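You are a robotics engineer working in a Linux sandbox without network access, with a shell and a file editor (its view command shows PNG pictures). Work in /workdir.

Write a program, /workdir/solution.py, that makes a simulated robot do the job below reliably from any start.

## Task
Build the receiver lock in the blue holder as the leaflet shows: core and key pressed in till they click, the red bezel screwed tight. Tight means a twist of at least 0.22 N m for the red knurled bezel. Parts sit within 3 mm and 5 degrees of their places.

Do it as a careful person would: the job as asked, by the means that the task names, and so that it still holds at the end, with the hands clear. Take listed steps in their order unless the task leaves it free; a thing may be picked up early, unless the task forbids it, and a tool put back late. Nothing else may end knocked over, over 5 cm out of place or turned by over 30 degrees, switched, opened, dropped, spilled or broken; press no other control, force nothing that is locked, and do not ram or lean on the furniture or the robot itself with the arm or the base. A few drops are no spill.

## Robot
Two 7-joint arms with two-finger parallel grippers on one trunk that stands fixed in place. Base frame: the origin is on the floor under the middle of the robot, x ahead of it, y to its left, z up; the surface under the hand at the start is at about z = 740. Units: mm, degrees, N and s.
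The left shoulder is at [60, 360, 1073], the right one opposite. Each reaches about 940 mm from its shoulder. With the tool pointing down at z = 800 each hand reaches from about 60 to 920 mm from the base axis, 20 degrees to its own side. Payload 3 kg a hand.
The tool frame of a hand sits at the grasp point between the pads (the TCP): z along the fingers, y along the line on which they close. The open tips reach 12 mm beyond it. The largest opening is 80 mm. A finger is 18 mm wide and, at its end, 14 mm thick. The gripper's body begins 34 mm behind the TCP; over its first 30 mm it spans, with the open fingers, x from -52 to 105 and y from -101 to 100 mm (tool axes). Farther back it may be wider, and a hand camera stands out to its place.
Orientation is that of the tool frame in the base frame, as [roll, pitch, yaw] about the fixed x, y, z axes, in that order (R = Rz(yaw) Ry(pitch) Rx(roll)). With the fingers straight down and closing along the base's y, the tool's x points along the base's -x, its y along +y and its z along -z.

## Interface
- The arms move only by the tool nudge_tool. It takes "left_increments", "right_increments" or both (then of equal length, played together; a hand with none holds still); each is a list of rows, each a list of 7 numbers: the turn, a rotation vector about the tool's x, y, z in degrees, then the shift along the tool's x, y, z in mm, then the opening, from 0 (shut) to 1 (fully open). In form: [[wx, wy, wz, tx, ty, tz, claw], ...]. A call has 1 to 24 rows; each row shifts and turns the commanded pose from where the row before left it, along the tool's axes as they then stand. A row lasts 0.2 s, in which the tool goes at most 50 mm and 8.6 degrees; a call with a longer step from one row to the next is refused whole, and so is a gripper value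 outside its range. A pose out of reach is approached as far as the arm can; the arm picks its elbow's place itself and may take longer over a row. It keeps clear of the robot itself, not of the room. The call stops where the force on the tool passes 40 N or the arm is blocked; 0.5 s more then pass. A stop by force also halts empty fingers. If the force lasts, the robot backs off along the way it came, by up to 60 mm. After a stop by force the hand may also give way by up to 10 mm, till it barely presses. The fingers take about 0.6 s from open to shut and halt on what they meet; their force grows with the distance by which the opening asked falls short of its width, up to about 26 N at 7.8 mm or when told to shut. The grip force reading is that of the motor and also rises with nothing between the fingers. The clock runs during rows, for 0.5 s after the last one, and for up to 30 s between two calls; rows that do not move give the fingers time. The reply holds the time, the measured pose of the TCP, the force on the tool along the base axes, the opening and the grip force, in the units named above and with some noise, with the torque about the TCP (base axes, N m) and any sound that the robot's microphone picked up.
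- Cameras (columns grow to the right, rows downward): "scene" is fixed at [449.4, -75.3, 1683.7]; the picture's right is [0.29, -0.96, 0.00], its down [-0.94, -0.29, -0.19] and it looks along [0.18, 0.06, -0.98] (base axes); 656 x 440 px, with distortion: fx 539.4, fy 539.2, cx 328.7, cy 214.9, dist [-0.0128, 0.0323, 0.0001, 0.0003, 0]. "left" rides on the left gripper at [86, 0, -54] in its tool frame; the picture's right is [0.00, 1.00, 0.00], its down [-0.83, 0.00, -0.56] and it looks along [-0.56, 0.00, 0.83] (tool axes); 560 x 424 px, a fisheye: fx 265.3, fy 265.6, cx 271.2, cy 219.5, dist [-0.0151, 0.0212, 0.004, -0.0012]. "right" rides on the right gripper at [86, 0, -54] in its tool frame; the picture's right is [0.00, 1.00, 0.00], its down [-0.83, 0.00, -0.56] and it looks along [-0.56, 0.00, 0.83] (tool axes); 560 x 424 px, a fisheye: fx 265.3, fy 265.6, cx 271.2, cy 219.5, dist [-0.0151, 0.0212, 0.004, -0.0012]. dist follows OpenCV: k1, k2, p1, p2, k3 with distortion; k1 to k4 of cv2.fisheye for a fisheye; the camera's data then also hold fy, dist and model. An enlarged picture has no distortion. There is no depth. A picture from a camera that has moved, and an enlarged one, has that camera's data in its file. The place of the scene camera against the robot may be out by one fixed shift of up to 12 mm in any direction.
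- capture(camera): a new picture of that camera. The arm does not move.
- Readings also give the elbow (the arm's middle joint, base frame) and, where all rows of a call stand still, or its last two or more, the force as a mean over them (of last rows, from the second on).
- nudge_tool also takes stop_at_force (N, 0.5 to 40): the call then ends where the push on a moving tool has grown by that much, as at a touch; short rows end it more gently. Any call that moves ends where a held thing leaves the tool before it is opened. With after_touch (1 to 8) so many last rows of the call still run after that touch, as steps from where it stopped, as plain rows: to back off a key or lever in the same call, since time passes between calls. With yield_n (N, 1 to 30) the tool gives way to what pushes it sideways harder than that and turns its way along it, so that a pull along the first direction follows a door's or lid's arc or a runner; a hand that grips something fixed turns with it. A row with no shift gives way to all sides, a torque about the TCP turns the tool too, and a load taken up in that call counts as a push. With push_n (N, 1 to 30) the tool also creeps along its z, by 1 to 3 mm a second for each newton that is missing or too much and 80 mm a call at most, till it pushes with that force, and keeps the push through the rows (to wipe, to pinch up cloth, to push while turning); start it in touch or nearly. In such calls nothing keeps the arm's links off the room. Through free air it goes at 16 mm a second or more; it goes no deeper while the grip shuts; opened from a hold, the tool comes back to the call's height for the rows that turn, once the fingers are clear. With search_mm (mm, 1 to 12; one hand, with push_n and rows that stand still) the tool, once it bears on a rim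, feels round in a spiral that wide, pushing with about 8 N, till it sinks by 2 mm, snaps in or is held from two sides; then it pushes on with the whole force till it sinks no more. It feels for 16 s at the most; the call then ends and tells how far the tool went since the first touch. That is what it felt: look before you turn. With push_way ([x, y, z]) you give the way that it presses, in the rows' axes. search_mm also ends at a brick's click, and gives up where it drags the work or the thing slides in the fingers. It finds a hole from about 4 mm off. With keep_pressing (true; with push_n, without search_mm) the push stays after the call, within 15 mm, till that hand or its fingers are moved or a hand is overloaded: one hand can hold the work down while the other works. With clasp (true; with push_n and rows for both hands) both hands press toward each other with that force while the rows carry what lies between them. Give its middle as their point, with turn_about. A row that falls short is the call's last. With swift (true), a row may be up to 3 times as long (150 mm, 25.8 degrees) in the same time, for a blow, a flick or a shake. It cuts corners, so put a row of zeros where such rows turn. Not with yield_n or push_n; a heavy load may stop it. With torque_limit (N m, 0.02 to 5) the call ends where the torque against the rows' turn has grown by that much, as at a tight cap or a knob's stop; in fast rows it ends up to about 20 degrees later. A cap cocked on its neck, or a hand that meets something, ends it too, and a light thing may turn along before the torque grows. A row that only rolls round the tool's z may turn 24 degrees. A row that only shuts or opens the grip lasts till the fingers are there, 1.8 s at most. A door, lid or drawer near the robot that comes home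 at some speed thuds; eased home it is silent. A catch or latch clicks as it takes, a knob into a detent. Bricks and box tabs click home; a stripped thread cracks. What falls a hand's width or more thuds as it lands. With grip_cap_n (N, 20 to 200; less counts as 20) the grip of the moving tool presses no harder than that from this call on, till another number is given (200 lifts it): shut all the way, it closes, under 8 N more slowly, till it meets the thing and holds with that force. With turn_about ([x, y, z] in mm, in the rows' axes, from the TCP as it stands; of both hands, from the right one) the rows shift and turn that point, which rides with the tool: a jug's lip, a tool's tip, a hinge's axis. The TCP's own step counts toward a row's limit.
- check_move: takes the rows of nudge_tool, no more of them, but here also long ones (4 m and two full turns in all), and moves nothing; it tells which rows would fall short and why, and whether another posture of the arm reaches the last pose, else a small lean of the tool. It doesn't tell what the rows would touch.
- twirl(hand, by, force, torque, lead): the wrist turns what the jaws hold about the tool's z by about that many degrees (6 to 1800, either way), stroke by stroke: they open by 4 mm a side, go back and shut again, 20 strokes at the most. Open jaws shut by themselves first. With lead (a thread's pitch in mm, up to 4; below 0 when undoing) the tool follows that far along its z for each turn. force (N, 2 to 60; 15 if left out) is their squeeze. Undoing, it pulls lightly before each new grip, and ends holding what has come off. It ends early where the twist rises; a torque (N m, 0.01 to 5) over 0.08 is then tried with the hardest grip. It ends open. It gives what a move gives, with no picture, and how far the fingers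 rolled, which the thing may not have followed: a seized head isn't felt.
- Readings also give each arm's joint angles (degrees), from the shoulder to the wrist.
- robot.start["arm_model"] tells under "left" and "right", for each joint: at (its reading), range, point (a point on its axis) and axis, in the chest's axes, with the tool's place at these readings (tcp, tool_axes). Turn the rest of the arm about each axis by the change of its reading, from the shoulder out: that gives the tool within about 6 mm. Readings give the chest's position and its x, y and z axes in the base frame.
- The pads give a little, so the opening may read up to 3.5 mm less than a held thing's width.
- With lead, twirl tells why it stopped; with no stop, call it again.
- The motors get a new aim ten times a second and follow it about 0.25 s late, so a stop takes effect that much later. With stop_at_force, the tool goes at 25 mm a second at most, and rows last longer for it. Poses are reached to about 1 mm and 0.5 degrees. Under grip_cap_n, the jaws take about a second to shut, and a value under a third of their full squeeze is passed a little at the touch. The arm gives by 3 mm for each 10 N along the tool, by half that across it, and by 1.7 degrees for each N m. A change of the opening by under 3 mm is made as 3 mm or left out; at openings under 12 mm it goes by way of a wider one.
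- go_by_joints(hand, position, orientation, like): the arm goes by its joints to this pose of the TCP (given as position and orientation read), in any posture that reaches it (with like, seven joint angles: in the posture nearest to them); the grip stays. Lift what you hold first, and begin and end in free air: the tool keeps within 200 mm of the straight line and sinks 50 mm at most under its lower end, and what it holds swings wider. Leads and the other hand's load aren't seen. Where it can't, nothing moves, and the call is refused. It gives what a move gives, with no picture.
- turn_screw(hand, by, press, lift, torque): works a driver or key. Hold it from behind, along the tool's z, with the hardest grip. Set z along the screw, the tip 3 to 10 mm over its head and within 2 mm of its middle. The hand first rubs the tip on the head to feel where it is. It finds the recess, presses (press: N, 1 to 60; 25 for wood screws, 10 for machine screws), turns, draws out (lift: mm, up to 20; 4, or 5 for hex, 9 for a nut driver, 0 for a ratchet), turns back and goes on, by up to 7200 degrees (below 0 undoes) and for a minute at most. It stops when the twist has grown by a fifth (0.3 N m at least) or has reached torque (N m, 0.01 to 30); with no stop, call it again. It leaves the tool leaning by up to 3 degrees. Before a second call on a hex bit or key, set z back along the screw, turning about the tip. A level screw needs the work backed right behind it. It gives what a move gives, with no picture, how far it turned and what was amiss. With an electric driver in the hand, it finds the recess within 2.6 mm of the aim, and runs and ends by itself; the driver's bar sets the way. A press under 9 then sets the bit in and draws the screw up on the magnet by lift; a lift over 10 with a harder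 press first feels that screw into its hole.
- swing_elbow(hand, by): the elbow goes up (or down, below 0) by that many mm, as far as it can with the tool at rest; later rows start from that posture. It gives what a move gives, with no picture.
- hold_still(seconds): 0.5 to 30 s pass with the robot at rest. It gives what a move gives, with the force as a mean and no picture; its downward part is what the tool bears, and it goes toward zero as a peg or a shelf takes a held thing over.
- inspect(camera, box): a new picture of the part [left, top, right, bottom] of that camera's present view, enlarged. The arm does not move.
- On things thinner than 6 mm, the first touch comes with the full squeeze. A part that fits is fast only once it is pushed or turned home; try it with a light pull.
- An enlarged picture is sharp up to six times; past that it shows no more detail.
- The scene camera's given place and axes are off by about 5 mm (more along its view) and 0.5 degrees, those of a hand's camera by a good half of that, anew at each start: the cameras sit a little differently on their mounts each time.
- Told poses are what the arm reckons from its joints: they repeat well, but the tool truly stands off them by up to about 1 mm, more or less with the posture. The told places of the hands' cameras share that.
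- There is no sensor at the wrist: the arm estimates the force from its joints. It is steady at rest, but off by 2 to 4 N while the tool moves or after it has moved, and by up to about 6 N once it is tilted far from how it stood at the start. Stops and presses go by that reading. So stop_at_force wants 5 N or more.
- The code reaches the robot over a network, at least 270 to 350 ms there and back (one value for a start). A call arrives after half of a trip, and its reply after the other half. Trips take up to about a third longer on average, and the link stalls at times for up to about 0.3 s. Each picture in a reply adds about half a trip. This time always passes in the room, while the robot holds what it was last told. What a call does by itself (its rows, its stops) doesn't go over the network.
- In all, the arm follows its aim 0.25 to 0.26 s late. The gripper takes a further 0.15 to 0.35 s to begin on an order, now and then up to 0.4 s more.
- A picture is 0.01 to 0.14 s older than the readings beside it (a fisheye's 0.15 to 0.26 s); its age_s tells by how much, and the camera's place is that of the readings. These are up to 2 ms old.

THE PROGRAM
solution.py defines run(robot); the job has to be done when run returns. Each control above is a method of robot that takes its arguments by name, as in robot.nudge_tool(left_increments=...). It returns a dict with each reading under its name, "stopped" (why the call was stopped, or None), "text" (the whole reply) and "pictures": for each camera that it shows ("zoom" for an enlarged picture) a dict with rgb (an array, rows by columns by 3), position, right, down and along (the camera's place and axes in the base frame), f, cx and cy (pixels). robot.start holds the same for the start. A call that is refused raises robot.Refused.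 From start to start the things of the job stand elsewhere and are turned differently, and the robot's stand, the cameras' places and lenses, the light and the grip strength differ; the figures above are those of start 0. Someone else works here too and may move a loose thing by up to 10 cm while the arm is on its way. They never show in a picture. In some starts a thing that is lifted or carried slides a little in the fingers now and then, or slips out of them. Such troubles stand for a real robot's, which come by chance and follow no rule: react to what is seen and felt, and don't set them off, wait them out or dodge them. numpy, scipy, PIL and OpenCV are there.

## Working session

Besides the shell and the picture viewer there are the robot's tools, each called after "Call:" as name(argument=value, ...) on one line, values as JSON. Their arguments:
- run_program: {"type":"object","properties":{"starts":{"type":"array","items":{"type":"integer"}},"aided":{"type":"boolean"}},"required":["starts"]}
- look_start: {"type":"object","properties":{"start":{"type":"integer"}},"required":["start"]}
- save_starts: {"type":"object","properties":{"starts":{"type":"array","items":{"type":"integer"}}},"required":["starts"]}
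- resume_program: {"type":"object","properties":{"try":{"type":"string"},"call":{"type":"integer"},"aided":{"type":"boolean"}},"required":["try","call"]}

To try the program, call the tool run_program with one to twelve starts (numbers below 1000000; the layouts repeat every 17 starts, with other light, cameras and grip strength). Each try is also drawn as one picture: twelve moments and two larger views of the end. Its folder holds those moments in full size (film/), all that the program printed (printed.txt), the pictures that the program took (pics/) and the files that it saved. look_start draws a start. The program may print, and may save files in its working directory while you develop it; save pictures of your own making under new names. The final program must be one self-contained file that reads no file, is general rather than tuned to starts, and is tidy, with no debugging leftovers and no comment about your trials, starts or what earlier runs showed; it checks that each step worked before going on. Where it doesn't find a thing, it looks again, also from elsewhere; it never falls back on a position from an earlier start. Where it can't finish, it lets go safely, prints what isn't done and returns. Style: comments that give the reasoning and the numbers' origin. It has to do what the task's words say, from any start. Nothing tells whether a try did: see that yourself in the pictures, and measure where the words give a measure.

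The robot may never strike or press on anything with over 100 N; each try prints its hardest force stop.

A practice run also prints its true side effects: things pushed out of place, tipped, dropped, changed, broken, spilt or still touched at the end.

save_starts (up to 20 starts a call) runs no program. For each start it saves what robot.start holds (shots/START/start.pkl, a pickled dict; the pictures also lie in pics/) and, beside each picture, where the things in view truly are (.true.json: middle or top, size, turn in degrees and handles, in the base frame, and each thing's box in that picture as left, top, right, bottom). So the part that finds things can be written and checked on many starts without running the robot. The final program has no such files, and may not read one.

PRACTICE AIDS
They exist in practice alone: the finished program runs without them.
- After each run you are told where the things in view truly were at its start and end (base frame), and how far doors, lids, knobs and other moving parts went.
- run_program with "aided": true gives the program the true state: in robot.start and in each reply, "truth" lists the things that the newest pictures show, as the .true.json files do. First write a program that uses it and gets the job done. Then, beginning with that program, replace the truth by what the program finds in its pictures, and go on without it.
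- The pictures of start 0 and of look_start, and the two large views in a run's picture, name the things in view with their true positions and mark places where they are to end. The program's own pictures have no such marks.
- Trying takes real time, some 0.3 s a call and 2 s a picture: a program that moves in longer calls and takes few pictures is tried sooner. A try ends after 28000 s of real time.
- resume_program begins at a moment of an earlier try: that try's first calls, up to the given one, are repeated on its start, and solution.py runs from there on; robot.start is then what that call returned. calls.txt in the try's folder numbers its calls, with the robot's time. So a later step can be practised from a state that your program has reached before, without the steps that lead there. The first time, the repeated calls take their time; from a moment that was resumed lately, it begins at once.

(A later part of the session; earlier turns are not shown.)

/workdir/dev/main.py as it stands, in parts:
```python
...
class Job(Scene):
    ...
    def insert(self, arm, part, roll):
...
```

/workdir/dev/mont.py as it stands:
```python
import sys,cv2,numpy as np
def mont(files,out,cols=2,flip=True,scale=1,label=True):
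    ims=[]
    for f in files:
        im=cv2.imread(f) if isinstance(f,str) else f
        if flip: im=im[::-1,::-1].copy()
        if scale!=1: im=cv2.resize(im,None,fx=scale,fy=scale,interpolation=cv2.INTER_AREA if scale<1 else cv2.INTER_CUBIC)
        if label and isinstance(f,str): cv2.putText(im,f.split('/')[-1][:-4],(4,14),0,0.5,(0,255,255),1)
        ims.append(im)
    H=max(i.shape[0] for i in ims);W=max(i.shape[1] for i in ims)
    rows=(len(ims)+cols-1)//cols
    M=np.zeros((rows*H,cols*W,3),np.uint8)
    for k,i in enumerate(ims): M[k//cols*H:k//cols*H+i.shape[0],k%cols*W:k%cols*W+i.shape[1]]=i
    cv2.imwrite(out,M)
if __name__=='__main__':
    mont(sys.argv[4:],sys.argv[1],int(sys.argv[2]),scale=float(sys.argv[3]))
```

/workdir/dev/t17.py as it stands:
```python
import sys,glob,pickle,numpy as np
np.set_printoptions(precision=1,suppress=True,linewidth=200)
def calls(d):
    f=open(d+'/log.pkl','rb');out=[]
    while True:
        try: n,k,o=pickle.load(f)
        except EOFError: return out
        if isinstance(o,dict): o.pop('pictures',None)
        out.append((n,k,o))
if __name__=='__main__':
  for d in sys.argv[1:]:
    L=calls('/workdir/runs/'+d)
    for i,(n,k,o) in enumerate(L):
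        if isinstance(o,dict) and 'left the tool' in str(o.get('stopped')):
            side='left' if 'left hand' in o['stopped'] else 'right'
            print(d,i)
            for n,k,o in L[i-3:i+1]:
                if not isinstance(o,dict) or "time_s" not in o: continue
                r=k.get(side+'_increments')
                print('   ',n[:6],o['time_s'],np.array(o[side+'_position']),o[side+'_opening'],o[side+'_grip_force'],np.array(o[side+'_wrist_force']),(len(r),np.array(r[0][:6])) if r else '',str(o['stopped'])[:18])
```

```bash
cd /workdir; p(){ echo "--- $1"; sed -n "$2p" runs/022_start$1/out.txt | grep -v swung | cut -c1-165; }; p 13 33,50; p 11 252,300; p 11 372,386;  p 15 262,290 | grep -v '^    s'; for k in 3 13 15; do grep -B3 "pin doesn't show in the lock" runs/022_start$k/out.txt | cut -c1-110 | grep -E 'review'; done
```

```text
--- 13
[ 246] near board 0.58 1119.59 [ 0.93 -0.28 -0.36]
[ 257] examined shell 0.57 [682.32 220.56 779.66] [0. 0. 1.]
    s001_examine c22
    s002_examine c22
[ 257] advance [  26.09 -359.93  -10.44] 0.21
[ 260] pick shell left 0.7 40 [-0.34  0.4  44.95] [ 0.11 -0.13 -0.98]
[ 270] aim 0.64 0.64 628.59 [ 0.39 -0.06  0.31] [ 0.29 -0.16  0.15]
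    s003_aim c25
[ 274] aim 0.62 0.6 583.18 [ 0.01  0.12 -0.01] [-0.03  0.01  0.03]
    s004_aim c28
[ 280] at grip [-0.77  0.29  0.18] [-0.8 -0.2  0.6]
[ 282] closed 29.8 26.0 [-0.8 -0.5  1. ]
[ 286] call nudge_tool left 80.5 None stopped in row 5 (left hand): the force on the tool passed its limit at 40 N (the readings are from after the 
shell: the shell is caught
[ 290] TROUBLE [([682.0, 221.0, 779.0], 0, 108.0)]
[ 296] truly [([682.0, 221.0, 779.0], 0, 108.0)]
[ 296] near board 0.63 1002.8 [0.82 0.48 0.13]
--- 11
[ 751] truly [([717.0, 45.0, 758.0], 80, -25.0)]
[ 751] near board 0.76 502.68 [ 0.28 -0.32  0.8 ]
[ 753] examined core 0.65 [717.47  44.47 758.31] [-0.89  0.42  0.18]
    s054_examine c231
    s055_examine c231
[ 753] advance [ 210.32 -156.22  -42.23] 79.58
[ 759] pick core right 2.44 25 [ 8.86  0.16 34.08] [-0.98 -0.02 -0.18]
[ 772] aim 0.71 0.71 322.99 [ 0.05 -0.73 -0.5 ] [-0.69  0.14 -0.26]
    s056_aim c236
[ 775] aim 0.7 0.7 340.63 [-0.25  0.24  0.17] [-0.34  0.18  0.02]
    s057_aim c239
[ 781] at grip [-0.4   0.16 -0.21] [-0.7  0.6  1.1]
[ 782] closed 17.6 43.5 [-1.6  0.5  1.5]
core: the fingers didn't close on the core
[ 785] TROUBLE [([716.0, 42.0, 757.0], 81, -95.0)]
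[ 797] truly [([716.0, 42.0, 757.0], 81, -95.0)]
[ 797] near board 0.8 505.17 [-0.54  0.4   0.13]
[ 799] examined core 0.63 [715.81  42.14 758.41] [-0.93  0.34  0.16]
    s058_examine c254
    s059_examine c254
[ 799] advance [ 210.2  -154.67  -41.96] 80.23
[ 805] pick core right 2.1 25 [ 5.08  3.03 33.49] [-0.85 -0.5  -0.16]
[ 817] aim 0.7 0.7 315.68 [ 0.4  -1.27 -1.1 ] [ 0.02 -0.56 -0.45]
    s060_aim c258
[ 820] aim 0.69 0.69 328.49 [ 0.    0.08 -0.27] [-0.01 -0.03 -0.06]
    s061_aim c261
[ 825] at grip [-0.2   0.28  0.16] [-1.4  0.6 -0.3]
[ 827] closed 17.6 43.5 [-1.2  0.5 -0.2]
core: the fingers didn't close on the core
[ 829] TROUBLE [([716.0, 42.0, 757.0], 81, -96.0)]
[ 843] truly [([716.0, 42.0, 757.0], 81, -96.0)]
[ 843] near board 0.77 533.24 [0.39 0.16 0.29]
[ 845] examined core 0.59 [716.27  42.17 758.65] [-0.92  0.35  0.16]
    s062_examine c276
    s063_examine c276
[ 845] advance [ 209.87 -154.96  -41.67] 80.38
[ 851] pick core left 1.9 25 [ 5.04  3.1  33.47] [-0.84 -0.52 -0.16]
[ 863] aim 0.74 0.74 254.05 [ 0.03 -0.46 -0.37] [-0.7  -0.33  0.18]
--- 11
[1031] ===== boot 734.2
[1031] SAVED boot calls 358
[1031] advance [ 393.28 -218.8   -33.79] 0.56
[1032] pick boot left 0.19 45.8 [-0.01  0.02 17.14] [ 0.   -0.01 -1.  ]
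[1039] aim 0.67 0.67 482.58 [ 0.45 -1.   -0.4 ] [-0.54 -0.34 -0.01]
    s081_aim c362
[1042] aim 0.67 0.66 424.54 [ 0.04 -0.06  0.1 ] [ 0.1   0.05 -0.01]
    s082_aim c365
[1049] at grip [ 0.23  0.49 -0.36] [-0.1 -0.9  0.6]
[1050] closed 33.5 0.7 [-0.8 -0.6  1.2]
boot: the fingers didn't close on the boot
[1053] TROUBLE [([660.0, 216.0, 762.0], 0, 86.0)]
--- 15
[ 679] advance [-0.26  0.12 -0.18] 0.29
[ 679] ===== core 427.8
[ 679] SAVED core calls 233
[ 689] truly [([646.0, 63.0, 758.0], 87, 47.0)]
[ 689] near board 0.76 693.25 [-0.35 -0.56  0.46]
[ 691] examined core 0.57 [646.08  63.19 759.49] [-0.71 -0.7   0.04]
[ 691] advance [266.08   0.56 -40.03] 87.49
core: there is no way to take the core
[ 710] TROUBLE [([646.0, 63.0, 758.0], 87, 47.0)]
[ 715] truly [([646.0, 63.0, 758.0], 87, 47.0)]
[ 715] near board 0.7 824.73 [0.42 0.29 0.15]
[ 717] examined core 0.52 [646.45  63.37 759.44] [-0.71 -0.7   0.05]
[ 717] advance [266.35   0.26 -40.16] 87.25
core: there is no way to take the core
[ 733] TROUBLE [([646.0, 63.0, 758.0], 87, 47.0)]
[ 737] truly [([646.0, 63.0, 758.0], 87, 47.0)]
[ 737] near board 0.75 677.83 [-0.36  0.25 -0.35]
[ 739] examined core 0.62 [646.08  63.8  759.33] [-0.71 -0.7   0.04]
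[ 739] advance [266.72   0.73 -40.14] 87.7
[ 407] review 0.14 434.13 [ 2.17  0.23 32.43] [-0.09 -1.03  0.04] [0.06, 0.07, 0.07, 0.07, 0.06, 0.06, 0.06, 0
    s020_review c92
[ 460] review 0.22 411.41 [ 0.58 -0.99 32.33] [-0.73  0.36 -0.09] [0.1, 0.06, 0.07, 0.07, 0.08, 0.08, 0.1, 0.0
    s026_review c114
[ 383] review 0.12 422.52 [ 1.22 -0.46 32.54] [-0.17 -0.23 -0.23] [0.08, 0.07, 0.07, 0.08, 0.09, 0.09, 0.09, 0
    s020_review c89
```

```bash
cd /workdir; R=runs; python3 dev/mont.py tmp/m.png 4 0.7 $R/022_start13/s002_examine.jpg $R/022_start13/s004_aim.jpg $R/022_start11/s055_examine.jpg $R/022_start11/s057_aim.jpg $R/022_start3/s020_review.jpg $R/022_start13/s026_review.jpg $R/022_start15/s020_review.jpg $(ls $R/022_start15/s0[45]*_examine.jpg | tail -1); for k in 3 13 15; do grep -B6 "pin doesn't show in the lock" runs/022_start$k/out.txt | cut -c1-110 | grep -E 'holder|lock '; done; python3 - <<'E'
import sys; sys.path.insert(0,'dev')
from t17 import *
L=calls('/workdir/runs/022_start13')
for i in range(33,40):
    n,k,o=L[i]
    if 'left_position' in o: print(i,n[:6],np.array(k.get('left_increments',[[0]])[0]),*[np.array(o['left'+q]) for q in('_position','_opening','_wrist_force')],str(o['stopped'])[:250],o.get('heard'))
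E
sed -n 50,66p runs/022_start13/out.txt | grep -v '^    s' | cut -c1-150
```

```text
[ 406] holder 0.46 1709.45 [ 0.52 -0.16 -1.57] [0.24 0.07 0.12]
[ 406] holder last 0.46
[ 406] lock 0.41 [ 0.11 -0.26  0.49] [-0.02 -0.18 -1.  ]
[ 459] holder 0.4 1798.0 [ 0.32 -0.22  1.2 ] [ 0.05 -0.14 -0.13]
[ 459] holder last 0.4
[ 459] lock 0.32 [ 0.29 -0.41 -0.1 ] [-0.5  -0.06 -0.19]
[ 383] holder 0.42 1681.11 [ 0.29  0.46 -0.18] [-0.03  0.2   0.02]
[ 383] holder last 0.42
[ 383] lock 0.31 [0.23 0.03 0.05] [-0.04 -0.15 -1.65]
33 nudge_ [-0.2  0.  -0.1  0.2  0.2  2.9  0.5] [682.6 221.1 794.9] 40.0 [-0.8 -0.2  0.6] None None
34 nudge_ [0. 0. 0. 0. 0. 0. 0.] [682.7 220.9 794.9] 29.8 [-0.8 -0.5  1. ] None None
35 nudge_ [ 0.   0.   0.  -0.9  0.  -4.9  0. ] [682.2 220.3 811.6] 31.2 [-0.2 -0.2  0.8] stopped in row 5 (left hand): the force on the tool passed its limit at 40 N (the readings are from after the stop); the commanded pose is now the measured one None
36 nudge_ [0.  0.  0.  0.  0.  0.  0.5] [681.7 220.1 812.1] 40.4 [-0.4 -0.2  0.2] None None
37 nudge_ [  0.    0.    0.    0.    0.  -22.5   0.5] [678.1 213.3 856.2] 40.4 [ 0.4  0.3 -1.5] None None
39 nudge_ [ -0.5   2.   -6.6 -16.2   8.2 -12.1   0.5] [682.1 293.1 930.2] 40.4 [ 0.2 -0.7  0.2] None None
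[ 296] near board 0.63 1002.8 [0.82 0.48 0.13]
[ 302] examined shell 0.59 [681.78 221.07 780.44] [0. 0. 1.]
[ 302] advance [  26.58 -360.54   -9.66] 0.06
[ 304] pick shell left 1.5 40 [ 0.44 -0.29 44.95] [-0.15  0.1  -0.98]
[ 310] aim 0.62 0.62 680.82 [ 0.12  0.1  -0.06] [ 0.23 -0.09  0.02]
[ 315] aim 0.62 0.62 652.72 [-0.12 -0.15 -0.28] [-0.04  0.02  0.03]
[ 321] at grip [-0.5  -0.37 -0.62] [ 0.  -0.5  0.4]
[ 324] closed 29.2 25.9 [ 0.5 -0.4  0.2]
[ 330] held 0.56 0.33 [-0.03 -0.02 -0.21] [-0.04  0.11  0.28] 29.2 25.7
[ 330] seating 1.06 9.83
[ 347] swung left 121.6 0.43 [-2.28 -0.39  4.5   0.66 -4.79 -0.43  1.98]
[ 349] held 0.57 0.56 [-0.3   0.05  0.25] [-0.06  0.06 -0.21] 29.2 25.5
```

View /workdir/tmp/m.png

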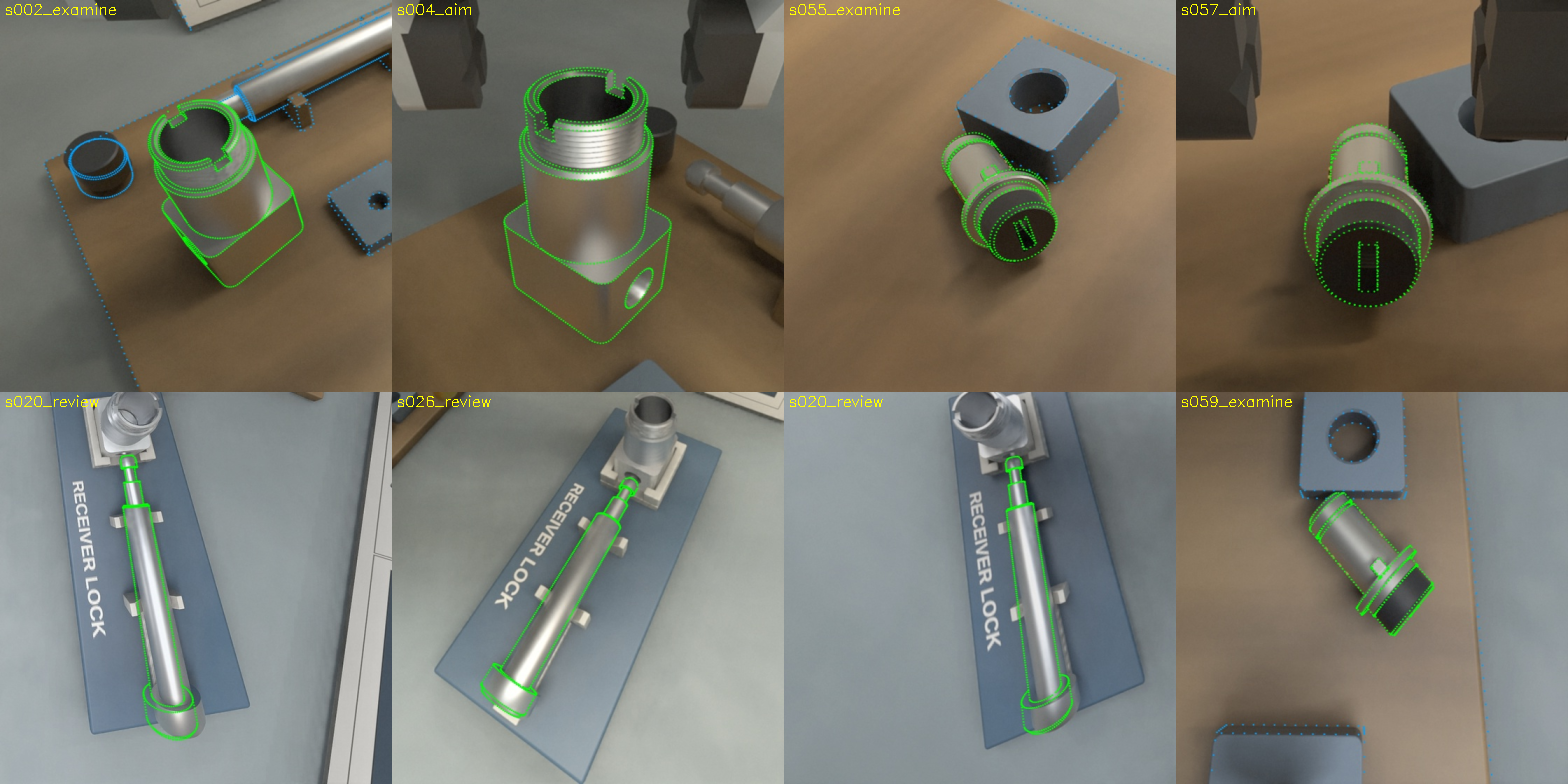

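```bash
cd /workdir; for d in runs/022_start*; do awk -v d=$(basename $d) '/=====/{p=$0; sub(/.*===== /,"",p); sub(/ .*/,"",p)} p=="boot" && /\] (closed|lowered|held|advance|meet|set down) /{s=$0; sub(/^\[ *[0-9]+\] /,"",s); if (s~/^held/){n=split(s,a," "); s="h " a[2] " " a[n-1] "/" a[n]} else if (s~/^closed/){split(s,a," "); s="CLOSED " a[2] "/" a[3]} else if (s~/^meet/) s="MEET"; else if (s~/^advance/){sub(/advance/,"adv",s)}; o=o " | " s} END{if(o)print d,o}' $d/out.txt; done | sed 's/  */ /g' | cut -c1-330; for d in runs/022_start*; do awk -v d=$(basename $d) '/=====/{p=$0; sub(/.*===== /,"",p); sub(/ .*/,"",p)} p=="core" && /\] (pick|closed|meet|set down) /{s=$0; sub(/^\[ *[0-9]+\] /,"",s); if (s~/^closed/){split(s,a," "); s=a[2]} else if (s~/^meet/) s="MEET"; else if (s~/^set/) s="SET"; else {sub(/pick core/,"",s)}; o=o " | " s} END{if(o)print d,o}' $d/out.txt; done | sed 's/  */ /g' | cut -c1-360
```

```text
022_start10 | adv [-243.04 221.57 -35.34] 0.34 | CLOSED 33.9/1.2 | h 0.35 33.9/1.4 | h 0.31 34.2/2.5 | h 0.33 34.2/2.2 | lowered 14 [ 0.17 0.27 13.74] [0.1 0.2 1.2] | adv [-0.22 0.32 -0.59] 1.65
022_start11 | adv [ 393.28 -218.8 -33.79] 0.56 | CLOSED 33.5/0.7 | adv [ 391.62 -218.88 -33.92] 0.33 | CLOSED 33.9/1.1 | h 0.31 33.9/1.6 | set down boot [529.69 -0.65 760.04] [-0.01 0. -1. ] -0.34 | adv [312.57 20.69 -42.83] 0.46 | CLOSED 32.4/2.1 | h 0.35 32.4/1.6 | h 0.31 32.4/1.6 | h 0.33 32.4/1.7 | lowered 14 [-1.15 -0.55 13
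022_start13 | adv [ 107.93 -391.45 -36.02] 0.04 | CLOSED 33.8/1.2 | h 0.22 33.8/1.3 | set down boot [499.8 0.11 761.76] [ 0.01 0. -1. ] -0.56 | adv [ 216.35 -145. -45.37] 0.66 | CLOSED 34.0/2.1 | h 0.49 34.8/3.1 | h 0.35 34.8/3.0 | h 0.46 34.8/3.2 | lowered 14 [-0.28 -0.66 13.19] [-0.4 -0.5 0.2] | adv [-0.5 0.81 -0.14] 1.46
022_start15 | adv [375.64 136.92 -39.61] 19.97 | CLOSED 32.8/2.9 | h 0.35 32.8/2.9 | h 0.27 32.8/2.7 | h 0.3 32.8/2.8 | lowered 14 [ 0.74 -0.9 13.38] [-1.7 -0.2 2.3] | adv [-0.46 -0.51 -0.49] 0.79
022_start2 | adv [554.64 75.55 -35.73] 23.81 | CLOSED 33.9/1.7 | h 0.29 33.9/1.8 | set down boot [529.13 -1.46 757.58] [ 0.21 0.35 -0.91] -23.87 | adv [178.08 208.4 -45.04] 0.45 | CLOSED 33.9/0.9 | h 0.32 33.8/1.5 | h 0.25 33.8/1.6 | h 0.27 33.8/1.0 | lowered 14 [-0.52 0.48 13.45] [0.3 1.4 0.6] | adv [-0.02 -0.06 -0.55] 1.07
022_start3 | adv [-262.73 144.1 -35.43] 0.25 | CLOSED 34.2/3.3 | h 0.32 33.8/1.7 | h 0.29 33.8/1.5 | h 0.34 33.8/2.1 | lowered 14 [-0.31 -1.05 13.53] [ 0.8 0.2 -1. ] | adv [ 0.6 0.03 -0.19] 0.87
022_start6 | adv [ 75.24 170.69 -38.65] 18.61 | CLOSED 32.3/2.1 | h 0.37 32.8/4.4 | h 0.22 32.2/2.5 | h 0.24 32.2/2.5 | lowered 14 [-0.1 -0.2 13.5] [-0.7 -1.4 1.7] | adv [ 0.86 0.39 -1.5 ] 1.04
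022_start9 | adv [167.35 186.82 -37.76] 0.29 | CLOSED 33.2/1.3 | h 0.3 33.2/0.9 | h 0.24 33.2/1.3 | h 0.28 33.2/1.5 | lowered 14 [ 1.23 -0.04 13.41] [-0.8 0.8 -0.5] | adv [ 0.43 -0.35 -1.2 ] 1.46
022_start10 | right 2.06 22.4 [ 8.33 0.06 12. ] [-0.93 -0.01 -0.38] | 11.3 | SET | left 0.85 22.4 [ 9. 0.14 11.13] [-1. -0.02 0.03] | 11.3 | MEET | 13.6
022_start11 | right 2.44 25 [ 8.86 0.16 34.08] [-0.98 -0.02 -0.18] | 17.6 | right 2.1 25 [ 5.08 3.03 33.49] [-0.85 -0.5 -0.16] | 17.6 | left 1.9 25 [ 5.04 3.1 33.47] [-0.84 -0.52 -0.16] | 14.0 | SET | left 1.98 22.4 [4.58 3.87 8.29] [-0.76 -0.64 0.05] | 11.3 | MEET | 14.0
022_start13 | left 1.65 22.4 [ 5.91 -0.08 12.41] [-0.99 0.01 -0.17] | 11.4 | MEET | 13.2
022_start15 | left 4.68 25 [ 8.68 -2.34 32.88] [-0.96 0.26 -0.04] | 13.3 | SET | left 1.1 22.4 [ 4.6 -3.74 9.52] [-0.77 0.62 -0.15] | 11.5 | MEET | 13.7
022_start2 | left 3.77 22.4 [ 8.64 -0.05 5.53] [-0.96 0.01 -0.28] | 11.4 | MEET | 13.4
022_start3 | right 0.77 22.4 [-1.71 8.71 10.06] [ 0.19 -0.97 -0.16] | 11.4 | MEET | 13.9
022_start6 | left 1.75 22.4 [ 3.73 -4.6 9.55] [-0.62 0.77 -0.16] | 11.4 | MEET | 13.8
022_start9 | left 0.76 22.4 [ 5.9 0.01 12.49] [-0.98 -0. -0.18] | left 0.81 22.4 [-0.47 -8.87 10.07] [ 0.05 0.99 -0.16] | 11.7 | MEET | 14.3
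```

```bash
cd /workdir; wc -l dev/p*_*.py; cat solution.py; cat dev/go.py; cat dev/build.py; cat dev/ed.py
```

```text
   369 dev/p1_geometry.py
   165 dev/p2_models.py
   268 dev/p3_vision.py
   199 dev/p4_search.py
   402 dev/p5_arm.py
   154 dev/p6_grips.py
   282 dev/p7_scene.py
   404 dev/p8_job.py
    44 dev/p9_dev.py
    47 dev/parts_dev.py
  2334 total
import sys; sys.path.insert(0,'/workdir/dev')
from go import go
def run(robot): go(robot)
import main,traceback
from rec import Rec,quiet
def go(robot,resume=None,then=None):
    quiet()
    try:
        robot=Rec(robot)
        if not resume: return main.run(robot)
        run,name=resume
        state,b,arms=main.undump(f'/workdir/runs/{run}/{name}.pkl')
        robot.start=dict(robot.start); robot.start['pictures']=dict(right=arms[0][3],left=arms[1][3])
        job=main.Job(robot); job.world.update(state.pop('world')); vars(job).update(state); job.builder=job.arms[b]
        for a,v in zip(job.arms,arms): a.mount,a.claw,a.held,a.lens=v
        if then: return then(job)
        names=[p.name for p in main.PARTS]
        for part in main.PARTS[names.index(name):]:
            main.log('=====',part.name,job.arms[0].readings['time_s'])
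            if not job.build(part): print('NOT BUILT',part.name); break
        job.clear_hands(part)
    except Exception: print(traceback.format_exc())
"""joins the pieces into dev/main.py"""
import glob
parts=[open(f).read().strip('\n') for f in sorted(glob.glob('/workdir/dev/p[0-9]*_*.py'))]
open('/workdir/dev/main.py','w').write('\n\n\n'.join(parts)+'\n')
def sub(f,a,b):
    import glob
    f=glob.glob('/workdir/dev/'+f+'_*.py')[0]
    s=open(f).read(); assert s.count(a)==1,(f,a,s.count(a))
    open(f,'w').write(s.replace(a,b))
def between(f,a,z,b):
    """replace from a up to (not including) z"""
    import glob
    f=glob.glob('/workdir/dev/'+f+'_*.py')[0]
    s=open(f).read(); assert s.count(a)==1,(f,a,s.count(a))
    i=s.index(a); j=s.index(z,i+1) if z else len(s)
    open(f,'w').write(s[:i]+b+s[j:])
```

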